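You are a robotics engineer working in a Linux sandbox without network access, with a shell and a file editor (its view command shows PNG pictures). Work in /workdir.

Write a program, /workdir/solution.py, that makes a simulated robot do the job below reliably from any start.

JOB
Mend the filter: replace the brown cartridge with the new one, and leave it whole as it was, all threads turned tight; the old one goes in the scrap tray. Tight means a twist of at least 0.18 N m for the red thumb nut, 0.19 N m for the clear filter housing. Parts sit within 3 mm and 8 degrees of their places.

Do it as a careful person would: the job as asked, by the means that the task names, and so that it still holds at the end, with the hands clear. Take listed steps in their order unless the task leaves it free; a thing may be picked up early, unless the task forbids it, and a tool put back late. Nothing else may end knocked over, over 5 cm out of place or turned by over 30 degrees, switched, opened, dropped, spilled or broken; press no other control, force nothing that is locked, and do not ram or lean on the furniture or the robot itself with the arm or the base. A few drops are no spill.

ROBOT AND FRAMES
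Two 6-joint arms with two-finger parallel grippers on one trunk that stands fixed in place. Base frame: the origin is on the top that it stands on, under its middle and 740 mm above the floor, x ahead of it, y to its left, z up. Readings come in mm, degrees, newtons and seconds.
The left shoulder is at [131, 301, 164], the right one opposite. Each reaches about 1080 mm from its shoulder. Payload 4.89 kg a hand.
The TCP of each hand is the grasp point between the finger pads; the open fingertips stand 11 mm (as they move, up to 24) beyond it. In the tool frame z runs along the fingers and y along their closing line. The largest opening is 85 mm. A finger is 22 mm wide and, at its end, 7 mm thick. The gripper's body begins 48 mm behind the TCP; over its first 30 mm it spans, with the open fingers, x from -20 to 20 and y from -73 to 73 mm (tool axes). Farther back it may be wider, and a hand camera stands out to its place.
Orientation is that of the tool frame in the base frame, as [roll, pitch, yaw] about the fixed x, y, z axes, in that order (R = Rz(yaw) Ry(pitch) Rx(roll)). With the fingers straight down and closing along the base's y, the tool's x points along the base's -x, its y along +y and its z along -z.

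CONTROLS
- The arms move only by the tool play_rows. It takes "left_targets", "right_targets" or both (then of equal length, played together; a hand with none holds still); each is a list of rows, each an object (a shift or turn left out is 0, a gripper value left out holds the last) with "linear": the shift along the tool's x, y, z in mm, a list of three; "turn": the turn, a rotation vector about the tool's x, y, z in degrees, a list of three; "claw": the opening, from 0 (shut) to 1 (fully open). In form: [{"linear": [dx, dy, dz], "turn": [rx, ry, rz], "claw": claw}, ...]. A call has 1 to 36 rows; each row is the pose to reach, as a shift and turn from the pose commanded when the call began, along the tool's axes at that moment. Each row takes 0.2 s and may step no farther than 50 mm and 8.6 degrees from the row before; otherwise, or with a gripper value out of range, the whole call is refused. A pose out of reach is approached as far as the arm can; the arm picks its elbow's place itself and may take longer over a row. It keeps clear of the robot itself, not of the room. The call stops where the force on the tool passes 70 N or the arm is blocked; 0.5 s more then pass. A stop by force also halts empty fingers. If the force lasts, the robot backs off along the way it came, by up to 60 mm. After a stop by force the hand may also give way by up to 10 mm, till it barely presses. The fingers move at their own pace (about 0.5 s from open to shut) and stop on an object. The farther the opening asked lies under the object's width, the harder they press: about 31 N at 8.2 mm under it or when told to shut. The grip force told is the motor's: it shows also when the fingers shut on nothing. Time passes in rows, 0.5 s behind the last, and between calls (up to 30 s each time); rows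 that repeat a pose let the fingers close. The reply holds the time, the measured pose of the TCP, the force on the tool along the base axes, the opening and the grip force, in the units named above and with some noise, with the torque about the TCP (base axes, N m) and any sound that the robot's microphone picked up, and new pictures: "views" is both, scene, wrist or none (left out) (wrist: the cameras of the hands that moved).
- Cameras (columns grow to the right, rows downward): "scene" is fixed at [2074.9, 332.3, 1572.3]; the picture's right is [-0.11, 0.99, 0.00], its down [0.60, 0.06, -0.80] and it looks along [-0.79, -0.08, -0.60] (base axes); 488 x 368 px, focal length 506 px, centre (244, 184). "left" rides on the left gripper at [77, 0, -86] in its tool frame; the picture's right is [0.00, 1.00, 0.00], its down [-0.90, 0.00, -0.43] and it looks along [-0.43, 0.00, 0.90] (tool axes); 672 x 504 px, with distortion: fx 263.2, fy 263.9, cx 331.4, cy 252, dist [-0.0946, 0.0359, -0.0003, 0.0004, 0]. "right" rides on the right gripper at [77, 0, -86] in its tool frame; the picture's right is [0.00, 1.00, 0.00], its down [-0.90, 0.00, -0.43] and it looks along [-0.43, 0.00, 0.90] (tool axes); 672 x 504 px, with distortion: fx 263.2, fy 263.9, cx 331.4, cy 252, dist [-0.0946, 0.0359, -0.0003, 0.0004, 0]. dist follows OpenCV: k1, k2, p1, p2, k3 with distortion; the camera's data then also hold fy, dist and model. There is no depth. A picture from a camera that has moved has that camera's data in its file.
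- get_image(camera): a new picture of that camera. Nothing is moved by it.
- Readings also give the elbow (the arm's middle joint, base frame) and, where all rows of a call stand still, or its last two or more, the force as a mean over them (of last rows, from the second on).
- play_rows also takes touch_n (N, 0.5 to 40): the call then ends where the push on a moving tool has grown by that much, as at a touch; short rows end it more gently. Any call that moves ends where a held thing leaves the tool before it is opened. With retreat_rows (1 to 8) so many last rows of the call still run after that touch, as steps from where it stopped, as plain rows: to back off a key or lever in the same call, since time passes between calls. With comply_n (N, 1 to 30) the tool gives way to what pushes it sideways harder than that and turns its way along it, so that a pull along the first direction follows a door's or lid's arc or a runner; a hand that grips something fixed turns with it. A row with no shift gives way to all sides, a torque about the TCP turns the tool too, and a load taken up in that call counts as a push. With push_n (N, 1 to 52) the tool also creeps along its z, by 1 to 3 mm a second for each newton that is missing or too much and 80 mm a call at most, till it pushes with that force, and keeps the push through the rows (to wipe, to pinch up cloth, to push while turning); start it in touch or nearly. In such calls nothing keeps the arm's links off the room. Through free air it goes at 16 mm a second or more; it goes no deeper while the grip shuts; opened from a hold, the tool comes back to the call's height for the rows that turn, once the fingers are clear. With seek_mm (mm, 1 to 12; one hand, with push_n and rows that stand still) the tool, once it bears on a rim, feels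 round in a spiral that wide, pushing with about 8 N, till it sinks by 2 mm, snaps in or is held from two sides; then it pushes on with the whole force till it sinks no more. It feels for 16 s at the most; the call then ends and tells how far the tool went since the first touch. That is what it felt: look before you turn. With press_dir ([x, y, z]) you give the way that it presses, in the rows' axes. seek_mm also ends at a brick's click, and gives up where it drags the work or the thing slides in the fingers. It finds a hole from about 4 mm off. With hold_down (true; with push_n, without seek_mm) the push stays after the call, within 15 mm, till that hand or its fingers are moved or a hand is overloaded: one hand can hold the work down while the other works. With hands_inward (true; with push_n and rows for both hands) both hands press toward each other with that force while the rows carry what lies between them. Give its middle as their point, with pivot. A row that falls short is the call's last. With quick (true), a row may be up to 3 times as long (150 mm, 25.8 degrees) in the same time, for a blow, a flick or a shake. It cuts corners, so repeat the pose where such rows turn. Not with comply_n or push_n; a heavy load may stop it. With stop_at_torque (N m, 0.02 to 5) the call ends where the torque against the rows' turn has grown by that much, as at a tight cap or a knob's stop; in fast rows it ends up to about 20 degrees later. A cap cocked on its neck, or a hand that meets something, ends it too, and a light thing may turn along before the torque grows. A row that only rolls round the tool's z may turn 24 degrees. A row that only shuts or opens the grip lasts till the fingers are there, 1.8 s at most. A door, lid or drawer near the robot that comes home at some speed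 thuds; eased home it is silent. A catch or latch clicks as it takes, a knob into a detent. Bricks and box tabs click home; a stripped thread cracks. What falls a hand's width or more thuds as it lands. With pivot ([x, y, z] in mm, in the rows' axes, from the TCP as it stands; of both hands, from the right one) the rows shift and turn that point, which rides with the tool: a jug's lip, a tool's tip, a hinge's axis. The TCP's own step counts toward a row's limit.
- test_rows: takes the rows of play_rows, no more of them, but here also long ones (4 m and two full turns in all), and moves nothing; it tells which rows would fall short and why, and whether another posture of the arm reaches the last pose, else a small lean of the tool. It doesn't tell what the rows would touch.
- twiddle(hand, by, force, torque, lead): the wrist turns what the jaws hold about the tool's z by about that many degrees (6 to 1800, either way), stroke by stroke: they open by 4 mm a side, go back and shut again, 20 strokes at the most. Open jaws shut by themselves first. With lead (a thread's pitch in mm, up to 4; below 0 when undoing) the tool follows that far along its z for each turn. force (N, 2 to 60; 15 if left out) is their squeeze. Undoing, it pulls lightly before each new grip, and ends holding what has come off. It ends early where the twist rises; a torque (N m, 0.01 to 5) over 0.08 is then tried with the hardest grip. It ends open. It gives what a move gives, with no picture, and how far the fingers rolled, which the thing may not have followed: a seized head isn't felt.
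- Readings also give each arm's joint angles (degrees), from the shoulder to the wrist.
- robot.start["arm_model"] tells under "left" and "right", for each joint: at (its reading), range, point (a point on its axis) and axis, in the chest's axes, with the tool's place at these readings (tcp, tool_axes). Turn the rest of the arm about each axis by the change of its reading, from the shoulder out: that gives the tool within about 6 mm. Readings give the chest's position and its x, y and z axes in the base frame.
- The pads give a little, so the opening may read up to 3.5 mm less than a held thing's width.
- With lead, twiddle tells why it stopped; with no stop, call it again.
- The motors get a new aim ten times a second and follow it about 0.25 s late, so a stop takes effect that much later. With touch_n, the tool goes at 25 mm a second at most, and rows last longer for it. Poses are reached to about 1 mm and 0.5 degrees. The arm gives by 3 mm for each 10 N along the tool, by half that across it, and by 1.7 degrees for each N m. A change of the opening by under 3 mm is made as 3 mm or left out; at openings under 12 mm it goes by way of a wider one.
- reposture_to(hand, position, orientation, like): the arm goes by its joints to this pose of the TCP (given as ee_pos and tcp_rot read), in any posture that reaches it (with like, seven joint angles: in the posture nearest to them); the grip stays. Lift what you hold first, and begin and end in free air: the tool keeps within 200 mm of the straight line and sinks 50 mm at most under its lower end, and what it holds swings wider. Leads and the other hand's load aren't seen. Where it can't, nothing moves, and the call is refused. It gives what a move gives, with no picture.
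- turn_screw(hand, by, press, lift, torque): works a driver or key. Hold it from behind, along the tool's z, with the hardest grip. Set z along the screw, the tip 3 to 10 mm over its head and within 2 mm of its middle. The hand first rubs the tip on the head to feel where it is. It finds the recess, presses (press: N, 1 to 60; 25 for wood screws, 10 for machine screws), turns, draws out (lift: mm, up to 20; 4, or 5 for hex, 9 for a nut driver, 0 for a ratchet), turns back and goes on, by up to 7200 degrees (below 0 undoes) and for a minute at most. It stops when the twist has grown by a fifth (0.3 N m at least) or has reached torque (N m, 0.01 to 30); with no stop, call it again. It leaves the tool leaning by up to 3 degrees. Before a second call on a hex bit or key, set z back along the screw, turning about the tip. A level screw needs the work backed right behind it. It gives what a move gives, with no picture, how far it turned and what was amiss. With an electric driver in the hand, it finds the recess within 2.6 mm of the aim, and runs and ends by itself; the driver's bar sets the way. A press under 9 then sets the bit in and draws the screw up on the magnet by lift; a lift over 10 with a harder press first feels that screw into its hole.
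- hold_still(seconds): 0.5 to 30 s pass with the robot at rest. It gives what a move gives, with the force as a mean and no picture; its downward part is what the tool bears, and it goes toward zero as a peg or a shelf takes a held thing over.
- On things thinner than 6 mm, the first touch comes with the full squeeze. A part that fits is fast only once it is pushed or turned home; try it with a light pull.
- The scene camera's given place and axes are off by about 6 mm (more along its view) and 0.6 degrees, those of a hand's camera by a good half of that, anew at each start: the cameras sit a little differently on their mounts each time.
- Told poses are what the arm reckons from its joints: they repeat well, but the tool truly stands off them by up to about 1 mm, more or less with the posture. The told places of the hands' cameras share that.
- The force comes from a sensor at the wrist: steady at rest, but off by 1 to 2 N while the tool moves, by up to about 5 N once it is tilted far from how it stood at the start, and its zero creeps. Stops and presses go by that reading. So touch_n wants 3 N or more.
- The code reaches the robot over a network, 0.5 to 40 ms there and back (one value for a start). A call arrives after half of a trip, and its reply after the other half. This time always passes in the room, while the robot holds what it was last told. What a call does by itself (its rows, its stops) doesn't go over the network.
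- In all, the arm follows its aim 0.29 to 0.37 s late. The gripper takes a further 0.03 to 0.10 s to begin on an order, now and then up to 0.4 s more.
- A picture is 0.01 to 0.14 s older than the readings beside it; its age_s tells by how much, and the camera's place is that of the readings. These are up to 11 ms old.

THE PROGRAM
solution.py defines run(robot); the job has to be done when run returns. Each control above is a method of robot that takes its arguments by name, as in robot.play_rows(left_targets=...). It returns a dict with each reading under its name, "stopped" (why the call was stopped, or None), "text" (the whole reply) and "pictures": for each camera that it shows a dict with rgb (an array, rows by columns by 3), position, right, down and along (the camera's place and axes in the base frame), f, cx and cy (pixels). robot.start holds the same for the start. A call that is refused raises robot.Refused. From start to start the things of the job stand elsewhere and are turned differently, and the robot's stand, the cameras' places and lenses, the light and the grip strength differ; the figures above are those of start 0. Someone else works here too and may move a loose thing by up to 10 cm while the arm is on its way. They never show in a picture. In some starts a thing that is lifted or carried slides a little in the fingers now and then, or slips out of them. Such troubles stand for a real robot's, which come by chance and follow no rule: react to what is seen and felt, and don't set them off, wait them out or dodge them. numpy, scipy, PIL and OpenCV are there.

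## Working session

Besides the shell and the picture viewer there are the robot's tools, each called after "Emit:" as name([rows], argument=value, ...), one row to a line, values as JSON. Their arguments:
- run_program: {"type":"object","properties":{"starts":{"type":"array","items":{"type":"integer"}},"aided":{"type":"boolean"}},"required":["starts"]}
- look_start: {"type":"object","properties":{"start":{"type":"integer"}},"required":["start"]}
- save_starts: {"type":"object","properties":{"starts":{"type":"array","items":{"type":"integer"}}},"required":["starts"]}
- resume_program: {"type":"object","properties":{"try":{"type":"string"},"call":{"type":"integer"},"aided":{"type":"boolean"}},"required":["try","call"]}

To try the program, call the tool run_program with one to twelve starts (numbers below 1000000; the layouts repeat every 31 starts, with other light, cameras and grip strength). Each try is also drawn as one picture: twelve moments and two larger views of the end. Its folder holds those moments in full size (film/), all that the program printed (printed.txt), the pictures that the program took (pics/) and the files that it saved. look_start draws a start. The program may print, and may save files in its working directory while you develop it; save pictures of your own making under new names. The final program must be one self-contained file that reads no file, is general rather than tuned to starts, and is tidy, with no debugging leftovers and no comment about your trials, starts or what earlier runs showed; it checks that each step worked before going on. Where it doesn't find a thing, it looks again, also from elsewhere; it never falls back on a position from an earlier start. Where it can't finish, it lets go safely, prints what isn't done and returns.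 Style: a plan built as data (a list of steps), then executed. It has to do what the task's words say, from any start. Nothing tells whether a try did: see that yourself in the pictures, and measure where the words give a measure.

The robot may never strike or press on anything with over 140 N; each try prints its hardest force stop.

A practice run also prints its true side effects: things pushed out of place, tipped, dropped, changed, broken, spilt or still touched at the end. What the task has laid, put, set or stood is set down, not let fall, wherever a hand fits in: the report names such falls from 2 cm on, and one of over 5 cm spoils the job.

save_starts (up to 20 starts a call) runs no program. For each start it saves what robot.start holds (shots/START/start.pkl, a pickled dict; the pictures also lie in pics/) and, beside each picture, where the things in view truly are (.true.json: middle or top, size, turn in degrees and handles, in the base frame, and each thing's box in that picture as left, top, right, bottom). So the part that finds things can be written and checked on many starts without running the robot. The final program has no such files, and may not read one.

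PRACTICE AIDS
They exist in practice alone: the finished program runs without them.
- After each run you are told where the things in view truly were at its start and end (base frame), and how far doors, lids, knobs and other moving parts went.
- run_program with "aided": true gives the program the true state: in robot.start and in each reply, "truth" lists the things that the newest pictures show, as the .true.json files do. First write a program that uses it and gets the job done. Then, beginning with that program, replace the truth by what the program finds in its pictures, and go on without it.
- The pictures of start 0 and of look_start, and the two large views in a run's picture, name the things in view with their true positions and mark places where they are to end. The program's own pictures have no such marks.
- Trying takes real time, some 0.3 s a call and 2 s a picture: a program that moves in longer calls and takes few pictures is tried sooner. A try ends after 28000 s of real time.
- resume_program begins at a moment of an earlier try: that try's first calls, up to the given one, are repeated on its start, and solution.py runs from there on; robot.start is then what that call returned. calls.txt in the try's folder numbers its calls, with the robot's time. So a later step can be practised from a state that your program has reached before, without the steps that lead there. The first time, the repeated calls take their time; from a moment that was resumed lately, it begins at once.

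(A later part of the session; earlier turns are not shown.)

```bash
cd /workdir; ls; wc -l src/*.py
```

```text
__pycache__
dev
pics
runs
shots
sol.py
solution.py
src
start0
   75 src/0_head.py
   53 src/a_geom.py
  109 src/b1_view.py
  248 src/b2_find.py
  133 src/c_room.py
   90 src/d_arm.py
  214 src/e_scene.py
  450 src/f_job.py
   35 src/g_plan.py
 1407 total
```

```bash
cd /workdir; cat src/0_head.py src/a_geom.py src/b1_view.py
```

```text
"""Mend the water filter: take it apart, swap the cartridge, and screw it together again.

Lengths are in mm, angles in degrees. A hand's pose is [x, y, z, yaw, tilt], see tool_axes.
"""
import itertools
import math
from contextlib import suppress
from dataclasses import dataclass, replace

import cv2
import numpy as np
from scipy.ndimage import gaussian_filter1d
from scipy.optimize import least_squares
from scipy.spatial.transform import Rotation


class Trouble(Exception):
    """A step did not work out."""


@dataclass(frozen=True)
class Part:
    """A round part and a way to grip it. Heights are taken from its underside."""
    name: str
    colour: str
    radius: float
    face: float             # height of its round top face
    wall: float             # height at which the wall under that face begins
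    height: float
    bore: float             # radius of the hole in its face, or 0
    seat: float             # where its underside is when it is on the filter, over the table
    width: float            # between the fingers
    grip: float             # height of the point on its axis that the fingers aim at
    depth: float = 0.0      # how far beyond the TCP that point lies
    tilt: float = 0.0       # lean of the hand, for parts that sit too low on the rod for the palm
    slack: float = 18.0     # how much wider than the part the fingers open
    lift: float = 70.0      # how high it is lifted off the table before it is carried
    pitch: float = 0.0      # of its thread
    thread: float = 0.0     # how far over its seat it rests before it is turned
    tight: float = 0.0      # the twist asked for, N m

    @property
    def opening(self):
        return self.width + self.slack

    @property
    def held(self):
        """The middle of its underside in the frame of the tool that holds it."""
        return tool_axes(0, self.tilt).T @ (-self.grip * UP) + [0, 0, self.depth]

    def odd_grips(self):
        """Grips by its upper end with the fingertips, for places where the usual one has no room."""
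        for tilt in (0, 8, -8, 16, -16, 25, -25, 40):
            grip = max(self.height - 6, 9 + abs(tilt) / 5)
            if grip <= self.height:
                yield replace(self, grip=grip, depth=fingertip(self.width) - 7, tilt=tilt, slack=10, lift=22)


HOUSING = Part("clear housing", "blue", 31.7, 141, 137, 161, 0, 26, 39.5, 168, pitch=3, thread=6, tight=0.19)
NUT = Part("red thumb nut", "red", 15.0, 14, 0, 14, 4.2, 138, 31, 26.5, pitch=1.25, thread=7, tight=0.18)
DISC = Part("teal disc", "teal", 23.35, 11, 0, 11, 7.5, 127, 47, 24.5)
CARBON = Part("carbon block", "black", 23.25, 38, 0, 38, 7.5, 89, 47, 36)
SPACER = Part("blue spacer", "blue", 24.3, 11, 0, 11, 7.5, 78, 49, 25.5)
OLD = Part("brown cartridge", "brown", 23.4, 40, 0, 40, 7.5, 38, 47, 28, depth=10, tilt=30)
NEW = Part("new cartridge", "white", 23.4, 40, 0, 40, 7.5, 38, 47, 28, depth=10, tilt=30)

OPEN = 85.0                          # the widest opening of the fingers
ROD_TOP = 150.0
PLATE = (77.0, 53.0, 26.0)           # the filter's base: half length, half width, height
INLET = (-49.0, 62.0, 14.0)          # in the base's own frame
TAP = ((60.0, 34.0), (126.0, 54.0), 120.0)   # foot, mouth, height
TRAY = (75.0, 60.0, 35.0)            # half length, half width, height
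TRAY_FLOOR = 4.0
LEAFLET = (420.0, 193.0, 265.0)      # width, depth of its foot, height
LEAFLET_LEAN = 26.8
# --------------------------------------------------------------------------- geometry

UP = np.array([0.0, 0.0, 1.0])


def unit(v):
    v = np.asarray(v, float)
    return v / np.maximum(np.linalg.norm(v, axis=-1, keepdims=True), 1e-9)


def heading(deg):
    return np.array([math.cos(math.radians(deg)), math.sin(math.radians(deg)), 0.0])


def wrap(deg):
    return (deg + 180.0) % 360.0 - 180.0


def at(xy, z):
    return np.array([xy[0], xy[1], z], float)


def apart(a, b):
    return math.hypot(a[0] - b[0], a[1] - b[1])


def tool_axes(yaw, tilt):
    """Tool frame(s): the camera's side faces `yaw`, the fingers lean by `tilt` toward it."""
    yaw, tilt = np.broadcast_arrays(np.radians(yaw), np.radians(tilt))
    c, s, ct, st = np.cos(yaw), np.sin(yaw), np.cos(tilt), np.sin(tilt)
    return np.stack([np.stack([c * ct, s * ct, st], -1), np.stack([s, -c, 0 * c], -1),
                     np.stack([c * st, s * st, -ct], -1)], -1)


def pose(point, yaw, tilt=0.0, held=(0.0, 0.0, 0.0)):
    """The pose [x, y, z, yaw, tilt] that brings the tool's point `held` to `point`."""
    return np.r_[np.asarray(point, float) - tool_axes(yaw, tilt) @ np.asarray(held, float), yaw, tilt]


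def raised(p, dz):
    return p + [0.0, 0.0, dz, 0.0, 0.0]


def between(a, b, mm, deg):
    """Poses from a to b, both included, in steps of at most `mm` and `deg`."""
    d = b - a
    n = max(1, math.ceil(np.linalg.norm(d[:3]) / mm), math.ceil(math.hypot(d[3], d[4]) / deg))
    return a + np.linspace(0, 1, n + 1)[:, None] * d


def fingertip(gap):
    """How far the fingertips stand beyond the TCP at this opening."""
    return math.sqrt(57.15 ** 2 - (gap / 2 - 4.6) ** 2) - 32.8
# --------------------------------------------------------------------------- pictures

class View:
    """A hand's picture. `eye` is the camera's told place on the tool, `mount` its shift and turn (rad) from there."""

    def __init__(self, picture, tcp, axes, gap, eye, mount):
        self.rgb, self.tcp, self.tool, self.gap = picture["rgb"], tcp, axes, gap
        self.told = tcp + axes @ eye, np.stack([picture[k] for k in ("right", "down", "along")], 1)
        self.lens = np.array([[picture["f"], 0, picture["cx"]], [0, picture["fy"], picture["cy"]], [0, 0, 1.0]])
        self.dist = np.array(picture["dist"], float)
        self.colour = cv2.GaussianBlur(self.rgb.astype(np.float32), (0, 0), 0.7)
        self.remount(mount)
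        self.clear = np.pad(np.ones(np.subtract(self.rgb.shape[:2], 8), np.float32), 4)
        self.hide_hand()
        spread, top = np.ptp(self.colour, axis=2), self.colour.max(2)
        grey = self.colour[(spread < 0.3 * top) & (top > 50) & (top < 240)]
        cast = np.median(grey / grey.mean(1, keepdims=True), 0) if len(grey) else np.ones(3, np.float32)
        self.hsv = cv2.cvtColor(self.colour / cast, cv2.COLOR_RGB2HSV)

    def remount(self, mount):
        self.eye = self.told[0] + self.told[1] @ mount[:3]
        self.axes = self.told[1] @ Rotation.from_rotvec(mount[3:]).as_matrix()

    def pixels(self, points):
        c = (np.asarray(points, float) - self.eye) @ self.axes
        depth = np.maximum(c[..., 2], 1e-3)
        x, y = np.clip(c[..., 0] / depth, -9, 9), np.clip(c[..., 1] / depth, -9, 9)
        k1, k2, p1, p2, k3 = self.dist
        r = x * x + y * y
        x, y = x * k + 2 * p1 * x * y + p2 * (r + 2 * x * x), y * k + p1 * (r + 2 * y * y) + 2 * p2 * x * y
        return np.stack([self.lens[0, 0] * x + self.lens[0, 2], self.lens[1, 1] * y + self.lens[1, 2]], -1)

    def rays(self, pixels):
        flat = cv2.undistortPointsIter(np.asarray(pixels, float).reshape(-1, 1, 2), self.lens, self.dist, None, None,
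                                       (cv2.TERM_CRITERIA_COUNT, 20, 0)).reshape(-1, 2)
        return unit(np.c_[flat, np.ones(len(flat))] @ self.axes.T)

    def on_level(self, pixels, z):
        rays = self.rays(pixels)
        return self.eye + rays * ((z - self.eye[2]) / np.minimum(rays[:, 2:], -1e-3))

    @staticmethod
    def sample(pixels, image):
        shape = pixels.shape[:-1]
        uv = pixels.reshape(-1, shape[-1], 2).astype(np.float32)
        out = cv2.remap(image, uv[..., 0], uv[..., 1], cv2.INTER_LINEAR, borderMode=cv2.BORDER_REPLICATE)
        return out.reshape(shape + out.shape[2:])

    def shows(self, points):
        """Which points lie in the picture and are not hidden by the hand itself."""
        return self.sample(self.pixels(points), self.clear) > 0.99

    def hide(self, points):
        """Take the pixels behind a convex body out of use."""
        hull = cv2.convexHull(np.clip(self.pixels(points), -3000, 3000).astype(np.int32))
        cv2.fillConvexPoly(self.clear, hull, 0.0)

    def hide_hand(self):
        tip, y = fingertip(self.gap), self.gap / 2
        boxes = [([-20, -75, -70], [20, 75, -46])]
        for s in (-1, 1):
            for half, y0, y1, z0, z1 in ((11, y, y + 8, tip - 38, tip), (11, y + 6, y + 14, tip - 38, tip - 5),
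                                         (20, y - 5, y + 36, -50, tip - 36), (20, 8, 78, -70, tip - 52)):
                boxes.append(([-half, min(s * y0, s * y1), z0], [half, max(s * y0, s * y1), z1]))
        for low, high in boxes:
            corners = np.array(list(itertools.product(*np.linspace(np.subtract(low, 1.5), np.add(high, 1.5), 3).T)))
            self.hide(self.tcp + corners @ self.tool.T)

    def hide_part(self, part, foot):
        self.hide(np.array([foot + (part.radius + 3) * heading(a) + z * UP
                            for a in range(0, 360, 20) for z in (0, part.height)]))

    def likeness(self, colour):
        """How well each pixel fits a named colour, from 0 to 1."""
        hue, saturation, value = np.moveaxis(self.hsv, -1, 0)
        ramp = lambda x, a, b: np.clip((x - a) / (b - a), 0, 1)
        if colour == "white":
            return ramp(saturation, 0.3, 0.2) * ramp(value, 60, 90)
        if colour == "black":
            return ramp(saturation * value, 35, 20) * ramp(value, 115, 85)
        middle, spread, least = {"blue": (217, 20, 0.5), "red": (358, 14, 0.5), "teal": (175, 20, 0.4),
                                 "brown": (28, 12, 0.35)}[colour]
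        return (ramp(np.abs(wrap(hue - middle)), spread + 8, spread) * ramp(saturation, least - 0.12, least)
                * ramp(value, 15, 30))


def textured_points(views):
    """Points in space, from corners that are followed through pictures taken a short way apart."""
    greys = [cv2.cvtColor(v.rgb, cv2.COLOR_RGB2GRAY) for v in views]
    corners = cv2.goodFeaturesToTrack(greys[0], 2500, 0.004, 3)
    if corners is None:
        return np.zeros((0, 3))
    tracks, good = [corners[:, 0]], True
    for view, grey in zip(views[1:], greys[1:]):
        best, least = np.zeros_like(tracks[0]), np.full(len(corners), np.inf)
        for level in (0, 130, 240):
            guess = view.pixels(views[0].on_level(tracks[0], level)).astype(np.float32).reshape(-1, 1, 2)
            found, ok, error = cv2.calcOpticalFlowPyrLK(greys[0], grey, corners, guess, winSize=(11, 11), maxLevel=2,
                                                        flags=cv2.OPTFLOW_USE_INITIAL_FLOW)
            error = np.where(ok[:, 0] > 0, error[:, 0], np.inf)
            best[error < least], least = found[error < least, 0], np.minimum(error, least)
        tracks.append(best)
        good &= least < 25
    across = [np.eye(3) - r[:, :, None] * r[:, None] for r in (v.rays(t) for v, t in zip(views, tracks))]
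    points = np.linalg.solve(sum(across) + 1e-9 * np.eye(3), sum(a @ v.eye for a, v in zip(across, views))[..., None])[..., 0]
    for view, track in zip(views, tracks):
        good &= (np.linalg.norm(view.pixels(points) - track, axis=1) < 0.6) & view.shows(points)
    return points[good]
```

```bash
cd /workdir; cat src/b2_find.py
```

```text
# --------------------------------------------------------------------------- finding things

class Leaflet:
    """The leaning board of instructions. `front` is the middle of its lower edge, `axes` its flat frame."""

    def __init__(self, front, yaw, half):
        self.front, self.axes, self.half = front, flat_axes(yaw), half
        lean = math.radians(LEAFLET_LEAN)
        self.slope = self.axes @ np.array([[1, 0, 0], [0, math.sin(lean), -math.cos(lean)],
                                           [0, math.cos(lean), math.sin(lean)]])
        self.length = LEAFLET[2] / math.cos(lean)

    def solids(self):
        return [block(self.front + self.slope[:, 1] * self.length / 2, self.slope, [self.half, self.length / 2, 6]),
                block(self.front + self.axes[:, 1] * LEAFLET[1] / 2, self.axes, [self.half, LEAFLET[1] / 2, 4])]

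    def hides(self, eye, points):
        a, b = (eye - self.front) @ self.slope, (points - self.front) @ self.slope
        share = a[2] / np.where(np.abs(a[2] - b[..., 2]) < 1e-6, 1e-6, a[2] - b[..., 2])
        hit = a + share[..., None] * (b - a)
        return ((share > 0) & (share < 1.02) & (np.abs(hit[..., 0]) < self.half)
                & (hit[..., 1] > 0) & (hit[..., 1] < self.length))


def find_leaflet(points):
    """The board as a leaning plane through the points of its print, or None. An end not seen is taken as far out."""
    points = points[(points[:, 2] > 15) & (points[:, 2] < LEAFLET[2] + 10) & (np.abs(points[:, :2]).max(1) < 1200)]
    if len(points) < 30:
        return None
    slant = math.tan(math.radians(LEAFLET_LEAN))
    depth = lambda yaw: points @ heading(yaw + 90) - slant * points[:, 2]
    votes = [np.convolve(np.histogram(depth(yaw), np.arange(-2000, 2000, 4.0))[0], [1, 2, 2, 2, 1], "same")
             for yaw in range(360)]
    yaw, slot = np.unravel_index(np.argmax(votes), np.shape(votes))
    yaw, back = least_squares(lambda p: depth(p[0]) - p[1], [yaw, slot * 4.0 - 1998], loss="cauchy", f_scale=4).x
    along = np.sort(points[np.abs(depth(yaw) - back) < 10] @ heading(yaw))
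    first = np.argmax(np.searchsorted(along, along + LEAFLET[0]) - np.arange(len(along)))
    along = along[first:np.searchsorted(along, along[first] + LEAFLET[0])]
    if len(along) < 30:
        return None
    low, high = along[2], along[-3]
    return Leaflet(back * heading(yaw + 90) + (low + high) / 2 * heading(yaw), yaw, LEAFLET[0] - (high - low) / 2)


def level_grid(middle, span, step, z):
    ticks = np.arange(-(span // step), span // step + 1) * step
    x, y = np.meshgrid(middle[0] + ticks, middle[1] + ticks)
    return np.stack([x, y, np.full_like(x, z)], -1)


def edge_field(image):
    """Each pixel's edge direction as a doubled angle (cos, sin), of length near 1 on clear edges."""
    gx, gy = (cv2.Sobel(np.log(image + 12), cv2.CV_32F, *d, scale=1 / 8) for d in ((1, 0), (0, 1)))
    power = (gx * gx + gy * gy).sum(2) + 0.03 ** 2
    return (gx * gx - gy * gy).sum(2) / power, (2 * gx * gy).sum(2) / power


def evidence(view, part, grid, leaflet):
    """For each point of a level grid, how well the picture shows the part's face centred there (up to 1)."""
    step, pixels = grid[0, 1, 0] - grid[0, 0, 0], view.pixels(grid)
    seen = view.sample(pixels, view.clear) > 0.99
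    if leaflet:
        seen &= ~leaflet.hides(view.eye, grid)
    image = view.sample(pixels, view.colour)
    x, y = np.moveaxis(level_grid((0, 0), part.radius + 12, step, 0)[..., :2], -1, 0)
    r, double = np.hypot(x, y), 2 * np.arctan2(y, x)
    mean = lambda values, weights, turn=1: cv2.filter2D((values * seen).astype(np.float32), -1,
                                                        (weights * turn / weights.sum()).astype(np.float32))
    cos, sin = edge_field(image)

    def ring(radius):
        band = np.exp(-0.5 * ((r - radius) / (0.6 * step)) ** 2)
        return np.maximum(mean(cos, band, np.cos(double)) + mean(sin, band, np.sin(double)), 0)

    face = (r > part.bore + 2) & (r < part.radius - 2)
    fits = view.sample(pixels, view.likeness(part.colour))
    score = mean(fits, face) ** 2 * ring(part.radius)
    if part.colour == "white":
        grey = image.mean(2)
        dark = 1 - mean(grey, r < part.bore - 2) / (mean(grey, face) + 1)
        return np.sqrt(score) * ring(part.bore - 0.5) * np.clip(dark / 0.3, 0, 1)
    if part.colour == "black":
        return np.sqrt(score * ring(part.bore))
    return score * (1 - mean(fits, (r > part.radius + 6) & (r < part.radius + 12)))


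def candidates(views, part, middle, span, foot, leaflet, step):
    """Places where the part may stand, the likeliest first, each with its evidence."""
    grid = level_grid(middle, span + part.radius + 12, step, foot + part.face)
    reach = np.ones((3, 3), np.uint8) if len(views) == 1 else np.ones((5, 5), np.uint8)
    total = sum(np.maximum(cv2.dilate(e, reach) * 0.9 + e * 0.1 - 0.15, 0)
                for e in (evidence(v, part, grid, leaflet) for v in views))
    distance = lambda xy: np.hypot(grid[..., 0] - xy[0], grid[..., 1] - xy[1])
    total[distance(middle) > span] = 0
    found = []
    while total.max() > 0.1 and len(found) < 4:
        best = np.unravel_index(total.argmax(), total.shape)
        found.append((at(grid[best], foot), float(total[best])))
        total[distance(grid[best]) < 30] = 0
    return found


def outline(part, eye):
    """Points on the part's round edges that are seen from `eye`, their tangents, and which are on the bore.

    All is in the part's own frame.
    """
    out = np.array([heading(a) for a in range(0, 360, 4)])
    facing = out @ eye > part.radius
    points = out * part.radius + np.where(facing, part.wall, part.face)[:, None] * UP
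    if part.bore:
        points, out = np.r_[points, out[::3] * part.bore + part.face * UP], np.r_[out, out[::3]]
    else:
        knob = out * (part.width / 2 - 0.5) + part.height * UP
        passing = lambda p, z: np.hypot(*(p + (eye - p) * (z - p[:, 2:]) / (eye[2] - p[:, 2:]))[:, :2].T)
        free = np.r_[passing(points, part.height) > part.width / 2 + 3, passing(knob, part.face) > part.radius + 2]
        points, out = np.r_[points, knob][free], np.r_[out, out][free]
    return points, np.cross(UP, out), np.hypot(points[:, 0], points[:, 1]) < part.radius / 2


def trace(view, part, foot, reach):
    """Look for the part's edges up to `reach` mm beside where they are expected.

    Gives a function that tells by how many mm a part at some place, its bore wider by some mm, misses them.
    """
    points, tangents, inner = outline(part, view.eye - foot)
    pixels = view.pixels(foot + points)
    along = unit(view.pixels(foot + points + tangents) - pixels)
    normals = np.c_[along[:, 1], -along[:, 0]]
    scale = np.linalg.norm(view.eye - foot - part.face * UP) / view.lens[0, 0]
    offsets = np.linspace(-1, 1, 61) * (reach / scale + 3)
    line = pixels[:, None] + offsets[:, None] * normals[:, None]
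    profile = sum(view.sample(line + k * along[:, None], view.colour) for k in (-1, 0, 1)) / 3
    step = offsets[1] - offsets[0]
    slope = np.linalg.norm(gaussian_filter1d(profile, 0.4 / step, axis=1, order=1, mode="nearest"), axis=2) / step
    peak = np.argmax(slope * np.exp(-0.5 * (offsets / (reach / scale)) ** 2), 1)
    strength, beside = slope[np.arange(len(peak)), peak], offsets[peak]
    for _ in range(3):
        ridge = np.maximum(slope - 0.5 * strength[:, None], 0) * (np.abs(offsets - beside[:, None]) < 1.8)
        beside = (ridge @ offsets) / (ridge.sum(1) + 1e-9)
    edges = pixels + beside[:, None] * normals
    free = view.sample(edges + 2 * normals, view.clear) * view.sample(edges - 2 * normals, view.clear) > 0.99
    keep = free & (strength > 3) & (strength > 0.3 * slope.max(1))
    weight = np.minimum(strength / 15, 1) * scale
    widen = np.cross(tangents, UP) * inner[:, None]

    def misses(place, wider):
        return (((view.pixels(place + points + wider * widen) - edges) * normals).sum(1) * weight)[keep]
    return misses


def measure(view, part, foot, slack):
    """Refine where the upright part is, within about `slack` mm along x, y, z; tell the share of edges that agree."""
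    shift = np.zeros(4)
    place = lambda p: foot + p[:3] * slack
    for reach in (4.0, 2.0, 1.2, 1.2):
        misses = trace(view, part, place(shift), reach)
        shift = least_squares(lambda p: np.r_[misses(place(p), p[3]), 0.8 * p], shift, loss="cauchy",
                              f_scale=reach / 4).x
    agree = np.abs(misses(place(shift), shift[3])) < 0.6
    return place(shift), agree.sum() / len(outline(part, view.eye - foot)[0])


def measure_roughly(view, part, foot):
    """As measure, for a part that may be up to about a centimetre from `foot`."""
    best = measure(view, part, foot, (3, 3, 3))
    for shift in np.r_[6 * np.eye(3), -6 * np.eye(3)]:
        other = measure(view, part, foot + shift, (3, 3, 3))
        best = other if other[1] > best[1] + 0.1 else best
    return measure(view, part, best[0], (3, 3, 3))


def colour_fit(view, part, foot):
    """How well what the picture shows of the part's face fits its colour, from 0 to 1."""
    points = np.array([foot + part.face * UP + 0.8 * part.radius * heading(a) for a in range(0, 360, 10)])
    shown = view.shows(points)
    return (view.sample(view.pixels(points), view.likeness(part.colour)) * shown).sum() / max(shown.sum(), 1)


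def calibrate(sightings, axis):
    """From pictures (view, part) of parts that are screwed on: the filter's axis, the camera's mount, the mean miss."""
    fit, scale = np.r_[axis[:2], np.zeros(6)], np.array([3, 3, 3, 0.006, 0.006, 0.006])
    places = []
    for view, part in sightings:
        found = candidates([view], part, axis, 25, part.seat, None, 1.0) or [(at(axis, part.seat), 0)]
        places.append(measure(view, part, found[0][0], (5, 5, 2))[0])
    for _ in range(3):
        traces = [trace(view, part, place, 1.5) for (view, part), place in zip(sightings, places)]

        def misses(p):
            for view, _ in sightings:
                view.remount(p[2:] * scale)
            return np.concatenate([t(at(p, part.seat), 0) for t, (_, part) in zip(traces, sightings)] + [1.5 * p[2:]])
        fit = least_squares(misses, fit, loss="soft_l1", f_scale=0.25).x
        miss = np.abs(misses(fit)).mean()
        places = [at(fit, part.seat) for _, part in sightings]
    return at(fit, 0), fit[2:] * scale, miss


def find_turn(views, axis):
    """How the filter's base is turned: by its straight edges, and the blue inlet on its back."""
    grid = level_grid(axis, 110, 1.5, PLATE[2])
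    fields = []
    for view in views:
        pixels = view.pixels(grid)
        fields.append(np.stack(edge_field(view.sample(pixels, view.colour)), -1) * view.shows(grid)[..., None])
    field, blue = sum(fields), [v.likeness("blue") for v in views]
    share = np.linspace(-0.85, 0.85, 30)
    sides = [np.c_[share * PLATE[0], np.full(30, s * PLATE[1]), 0 * share] for s in (-1, 1)]
    ends = [np.c_[np.full(30, s * PLATE[0]), share * PLATE[1], 0 * share] for s in (-1, 1)]

    def straightness(yaw):
        def along(edge):
            beside = [(edge * k) @ flat_axes(yaw).T + at(axis, 0) for k in np.linspace(0.9, 1.1, 11)]
            return View.sample((np.array(beside) - grid[0, 0])[..., :2] / 1.5, field).mean(1) @ heading(2 * yaw)[:2]
        return sum((-along(e)).max() for e in sides) + sum(along(e).max() for e in ends)

    def inlet(yaw):
        points = at(axis, 0) + level_grid(INLET, 8, 2, INLET[2]) @ flat_axes(yaw).T
        return sum((v.sample(v.pixels(points), b) * v.shows(points)).mean() for v, b in zip(views, blue))

    yaw = max(range(0, 180, 2), key=straightness)
    return max((yaw, yaw + 180), key=inlet)


def find_tray(views, middle, span, leaflet):
    """The red tray's middle and turn, or None. Where it stands, both the table's level and its rim's look red."""
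    step = 3.0 if span < 200 else 5.0
    grid = level_grid(middle, span + 110, step, 3)
    red, seen = 0, 0
    for view in views:
        levels, fits = (grid, grid + (TRAY[2] - 5) * UP), view.likeness("red")
        shown = view.shows(levels[0]) & view.shows(levels[1])
        if leaflet:
            shown &= ~leaflet.hides(view.eye, grid)
        red, seen = red + np.minimum(*(view.sample(view.pixels(g), fits) for g in levels)) * shown, seen + shown
    red, seen = np.minimum(red / np.maximum(0.7 * seen, 0.7), 1).astype(np.float32), np.minimum(seen, 1).astype(np.float32)
    far = np.hypot(grid[..., 0] - middle[0], grid[..., 1] - middle[1])
    best = (0.22, None)
    for yaw in range(0, 180, 5):
        x, y = np.moveaxis(np.abs(level_grid((0, 0), 125, step, 0) @ flat_axes(yaw))[..., :2], -1, 0)
        beyond = np.maximum(x - TRAY[0], y - TRAY[1])
        inside, around = (beyond < 0).astype(np.float32), ((beyond > 0) & (beyond < 25)).astype(np.float32)
        score = (cv2.filter2D(1.5 * red - 0.5 * seen, -1, inside) - cv2.filter2D(red, -1, around)) / inside.sum()
        score = np.where(far > span, 0, score - 0.02 * far / span)
        if score.max() > best[0]:
            best = score.max(), (at(grid.reshape(-1, 3)[score.argmax()], 0), yaw)
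    return best[1]
```

```bash
cd /workdir; cat src/c_room.py src/d_arm.py
```

```text
# --------------------------------------------------------------------------- room to move

def post(xy, radius, z0, z1):
    """Solids are functions that give the distance from points to their surface."""
    def distance(p):
        a = np.hypot(p[..., 0] - xy[0], p[..., 1] - xy[1]) - radius
        b = np.abs(p[..., 2] - (z0 + z1) / 2) - (z1 - z0) / 2
        return np.hypot(np.maximum(a, 0), np.maximum(b, 0)) + np.minimum(np.maximum(a, b), 0)
    return distance


def block(middle, axes, half):
    def distance(p):
        q = np.abs((p - middle) @ axes) - half
        return np.linalg.norm(np.maximum(q, 0), axis=-1) + np.minimum(q.max(-1), 0)
    return distance


def bar(a, b, radius):
    a, d = np.asarray(a, float), np.asarray(b, float) - a

    def distance(p):
        t = np.clip(((p - a) * d).sum(-1) / (d * d).sum(-1), 0, 1)
        return np.linalg.norm(p - a - t[..., None] * d, axis=-1) - radius
    return distance


def flat_axes(yaw):
    return np.stack([heading(yaw), heading(yaw + 90), UP], 1)


SHY = 25.0                           # how far the robot keeps its links from each other
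TRUNK = [post((0, 0), 50, 0, 100), block(np.array([-10.0, 0, 98]), np.eye(3), np.array([93, 30, 15])),
         bar((0, 0, 112), (-170, 0, 900), 22)]


def hand_balls(gap):
    """The hand as balls [x, y, z, radius] in the tool's frame."""
    tip, y = fingertip(gap), gap / 2
    balls = [(0, 0, -110, 40), (0, 0, -150, 40), (0, 0, -195, 42), (80, 0, -93, 22), (55, 0, -108, 14),
             (-42, 0, -90, 22), (-42, 0, -108, 20), (0, 0, -68, 22)]
    for s in (-1, 1):
        balls += [(x, s * (y + 6), tip - z, 7) for x in (-5, 5) for z in (7, 19, 31)]
        balls += [(0, s * (y + 15), tip - 49, 18), (0, s * (y / 2 + 35), (tip - 49 - 72) / 2, 19),
                  (0, s * 55, -72, 19), (0, s * 24, -68, 22)]
    return np.array(balls, float)


def load_balls(part, held):
    """A held part as balls in the tool's frame."""
    balls = [((part.radius - 5) * heading(a) + 6 * UP, 7) for a in range(0, 360, 30)] + [(7 * UP, 8)]
    balls += [(h * UP, part.radius + 2) for h in np.arange(part.radius, part.face, 22)]
    return np.array([np.r_[held + point @ tool_axes(0, part.tilt), radius] for point, radius in balls])


class Linkage:
    """One arm's joints, worked out for many poses at once."""

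    def __init__(self, start, side):
        model = start["arm_model"][side]
        point = np.array(model["point"]) + start["chest position"]
        self.base, self.sense = point[0], 1.0 if side == "right" else -1.0
        self.range = np.array(model["range"])
        across, radial = unit(point[1] - point[0]), np.array(model["axis"][5])
        tcp, finger = np.array(model["tcp"]) + start["chest position"], np.array(model["tool_axes"])[:, 2]
        in_plane = lambda v: np.linalg.norm(v - across * (v @ across))
        self.shoulder, self.offset = (point[1] - point[0]) @ across, (point[5] - point[0]) @ across
        self.wrist_width = (point[5] - point[4]) @ across
        self.upper, self.fore = in_plane(point[3] - point[1]), in_plane(point[4] - point[3])
        self.wrist, self.tool = abs((tcp - point[5]) @ radial), (tcp - point[5]) @ finger

    def solve(self, poses):
        """For each pose: whether it is in reach, the last joint's angle, and the links as (from, to, radius)."""
        axes = tool_axes(poses[:, 3], poses[:, 4])
        x, z = axes[:, :, 0], axes[:, :, 2]
        wrist = poses[:, :3] - self.tool * z
        d = wrist - self.base
        out = np.sqrt(np.maximum(d[:, 0] ** 2 + d[:, 1] ** 2 - self.offset ** 2, 1.0))
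        swing = np.arctan2(d[:, 1], d[:, 0]) - self.sense * np.arctan2(self.offset, out)
        u = np.stack([np.cos(swing), np.sin(swing), 0 * swing], 1)
        n = self.sense * np.cross(UP, u)
        link = -self.sense * unit(np.cross(n, z))
        knee = wrist - self.wrist * link
        r, h = ((knee - self.base) * u).sum(1), knee[:, 2] - self.base[2]
        span = np.hypot(r, h)
        cosine = lambda a, b, c: np.arccos(np.clip((a * a + b * b - c * c) / (2 * a * b), -1, 1))
        bend = 180 - np.degrees(cosine(self.upper, self.fore, span))
        rise = np.arctan2(h, r) + cosine(self.upper, span, self.fore)
        roll = self.sense * np.degrees(np.arctan2((np.cross(-link, x) * z).sum(1), -(link * x).sum(1)))
        ok = ((bend > 25) & (bend < self.range[3, 1] - 8) & (out > 150) & (np.abs((n * z).sum(1)) < 0.85)
              & (np.abs(roll) < self.range[6, 1] - 8) & (np.abs(wrap(np.degrees(swing))) < self.range[0, 1] - 10))
        base = np.broadcast_to(self.base, u.shape)
        elbow = base + self.upper * (np.cos(rise)[:, None] * u + np.sin(rise)[:, None] * UP)
        fore = self.offset - self.wrist_width
        links = [(base * [1, 1, 0], base, 68), (base, base + (self.shoulder + 8) * n, 64),
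                 (base + self.shoulder * n, elbow + self.shoulder * n, 48),
                 (elbow + (self.shoulder + 8) * n, elbow + fore * n, 64),
                 (elbow + fore * n, knee - self.wrist_width * n, 42),
                 (knee - (self.wrist_width + 12) * n, knee, 42), (knee - 12 * link, wrist, 42),
                 (wrist - 12 * z, wrist + 45 * z, 42)]
        return ok, roll, links

    def swing(self, p):
        """The direction that the arm points in at this pose."""
        d = p[:3] - self.tool * tool_axes(p[3], p[4])[:, 2] - self.base
        return math.degrees(math.atan2(d[1], d[0]) - self.sense * math.asin(self.offset / math.hypot(d[0], d[1])))

    def wrist_at(self, swing, out, z):
        return at(self.base + out * heading(swing) + self.offset * heading(swing + 90 * self.sense), z)

    def solids(self, p):
        """The arm and its hand at one pose."""
        links = self.solve(p[None])[2]
        axes = tool_axes(p[3], p[4])
        hand = [(p[:3] + axes @ a, p[:3] + axes @ b, radius) for a, b, radius in
                (([0, 0, 0], [0, 0, -200], 45), ([0, -35, -40], [0, 35, -40], 48), ([-40, 0, -95], [80, 0, -95], 28))]
        return [bar(a, b, radius + SHY) for a, b, radius in [(a[0], b[0], r) for a, b, r in links] + hand]

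    def room(self, poses, solids, balls):
        """The least distance, for each pose, from the arm and the given balls to the solids and the arm itself."""
        ok, _, links = self.solve(poses)
        hand = poses[:, None, :3] + balls[:, :3] @ tool_axes(poses[:, 3], poses[:, 4]).transpose(0, 2, 1)
        points, radii = [hand], [balls[:, 3]]
        for (a, b, radius), count in zip(links[1:], (3, 12, 3, 12, 4, 3, 2)):
            points.append(a[:, None] + np.linspace(0, 1, count)[:, None] * (b - a)[:, None])
            radii.append(np.full(count, radius))
        points, radii = np.concatenate(points, 1), np.concatenate(radii)
        least = np.full(len(poses), 999.0)
        for solid in solids:
            least = np.minimum(least, (solid(points) - radii).min(1))
        for a, b, radius in links[:5]:
            least = np.minimum(least, (bar(a[:, None], b[:, None], radius + 0.8 * SHY)(hand) - balls[:, 3]).min(1))
        return np.where(ok, least, -999.0)
# --------------------------------------------------------------------------- one arm

class Arm:
    """Moves one hand and keeps its readings, and the pose that it was last told."""

    def __init__(self, robot, side):
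        self.robot, self.side = robot, side
        self.linkage = Linkage(robot.start, side)
        self.mount = np.zeros(6)
        self.read(robot.start)
        self.eye = (robot.start["pictures"][side]["position"] - self.tcp) @ self.axes
        self.told = np.r_[self.tcp, 180.0, 0.0]
        self.resync()

    def read(self, reply):
        get = lambda name: reply[f"{self.side}_{name}"]
        self.tcp = np.array(get("ee_pos"), float)
        self.axes = Rotation.from_euler("xyz", get("tcp_rot"), degrees=True).as_matrix()
        self.force = np.array(reply.get(f"{self.side}_mean force", get("wrist_force")), float)
        self.twist = get("ft_torque")[2]
        self.gap = get("finger_gap")
        self.stopped = reply["stopped"]

    def resync(self, share=1.0):
        """Bring the pose that counts as last told to the measured one, or a share of the way."""
        yaw = math.degrees(math.atan2(self.axes[0, 1], -self.axes[1, 1]))
        tilt = math.degrees(math.atan2(self.axes[2, 0], -self.axes[2, 2]))
        self.told = self.told + share * np.r_[self.tcp - self.told[:3], wrap(yaw - self.told[3]), tilt - self.told[4]]
        old = self.axes if share == 1 else self.told_axes
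        turn = Rotation.from_matrix(old.T @ self.axes).as_rotvec()
        self.told_axes = old @ Rotation.from_rotvec(share * turn).as_matrix()

    def off(self, p):
        """How far the hand is from a pose, in mm and in degrees."""
        turn = Rotation.from_matrix(self.axes.T @ tool_axes(p[3], p[4])).magnitude()
        return np.linalg.norm(self.tcp - p[:3]), math.degrees(turn)

    def play(self, poses, gap=None, **options):
        """Go through the poses, one a row; tell whether the last one was reached."""
        while len(poses):
            count = max(1, int(np.cumprod(np.abs(poses[:36, 3] - self.told[3]) < 179).sum()))
            part, poses = poses[:count], poses[count:]
            turns = Rotation.from_matrix(self.told_axes.T @ tool_axes(part[:, 3], part[:, 4])).as_rotvec(degrees=True)
            rows = [{"linear": ((p[:3] - self.told[:3]) @ self.told_axes).tolist(), "turn": turn.tolist()}
                    for p, turn in zip(part, turns)]
            if gap is not None:
                rows[0]["claw"] = min(1.0, gap / OPEN)
            self.read(self.robot.play_rows(**{f"{self.side}_targets": rows}, **options))
            mm, deg = self.off(part[-1])
            if self.stopped or mm > 6 or deg > 4:
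                self.told = min([self.told, *part], key=lambda p: sum(self.off(p)))
                self.resync()
                if "left the tool" in (self.stopped or ""):
                    raise Trouble("what the hand held slipped out of it")
                return False
            self.told, self.told_axes = part[-1].copy(), tool_axes(part[-1, 3], part[-1, 4])
            if "push_n" in options:
                self.resync()
        return True

    def line(self, goal, mm=35.0, deg=7.5, gap=None, **options):
        """A straight move that starts and ends gently."""
        shares = np.linspace(0, 1, len(between(self.told, goal, mm, deg)))
        if len(shares) > 2:
            shares = np.r_[0, shares[1] / 3, shares[1:-1], 1 - shares[1] / 3, 1]
        return self.play(self.told + shares[1:, None] * (goal - self.told), gap, **options)

    def follow(self, corners, gap=None):
        """Go through free air from corner to corner."""
        for corner in corners:
            if not self.line(corner, gap=gap):
                raise Trouble(f"the {self.side} arm was held up on its way")
            self.resync(0.4)

    def descend(self, goal, careful, force):
        """Go straight down to a pose, feeling the way for the last `careful` mm; tell whether nothing was met."""
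        height = min(self.told[2] - goal[2], careful)
        self.follow([raised(goal, height)])
        heights = np.r_[np.arange(height - 5, 14, -5), np.linspace(min(height, 12), 0, 6)]
        return self.play(np.array([raised(goal, h) for h in heights]), touch_n=force)

    def fingers(self, gap):
        self.play(np.array([self.told]), gap)

    def rest(self):
        self.read(self.robot.hold_still(seconds=0.5))

    def look(self):
        picture = self.robot.get_image(camera=self.side)["pictures"][self.side]
        return View(picture, self.tcp, self.axes, self.gap, self.eye, self.mount)
```

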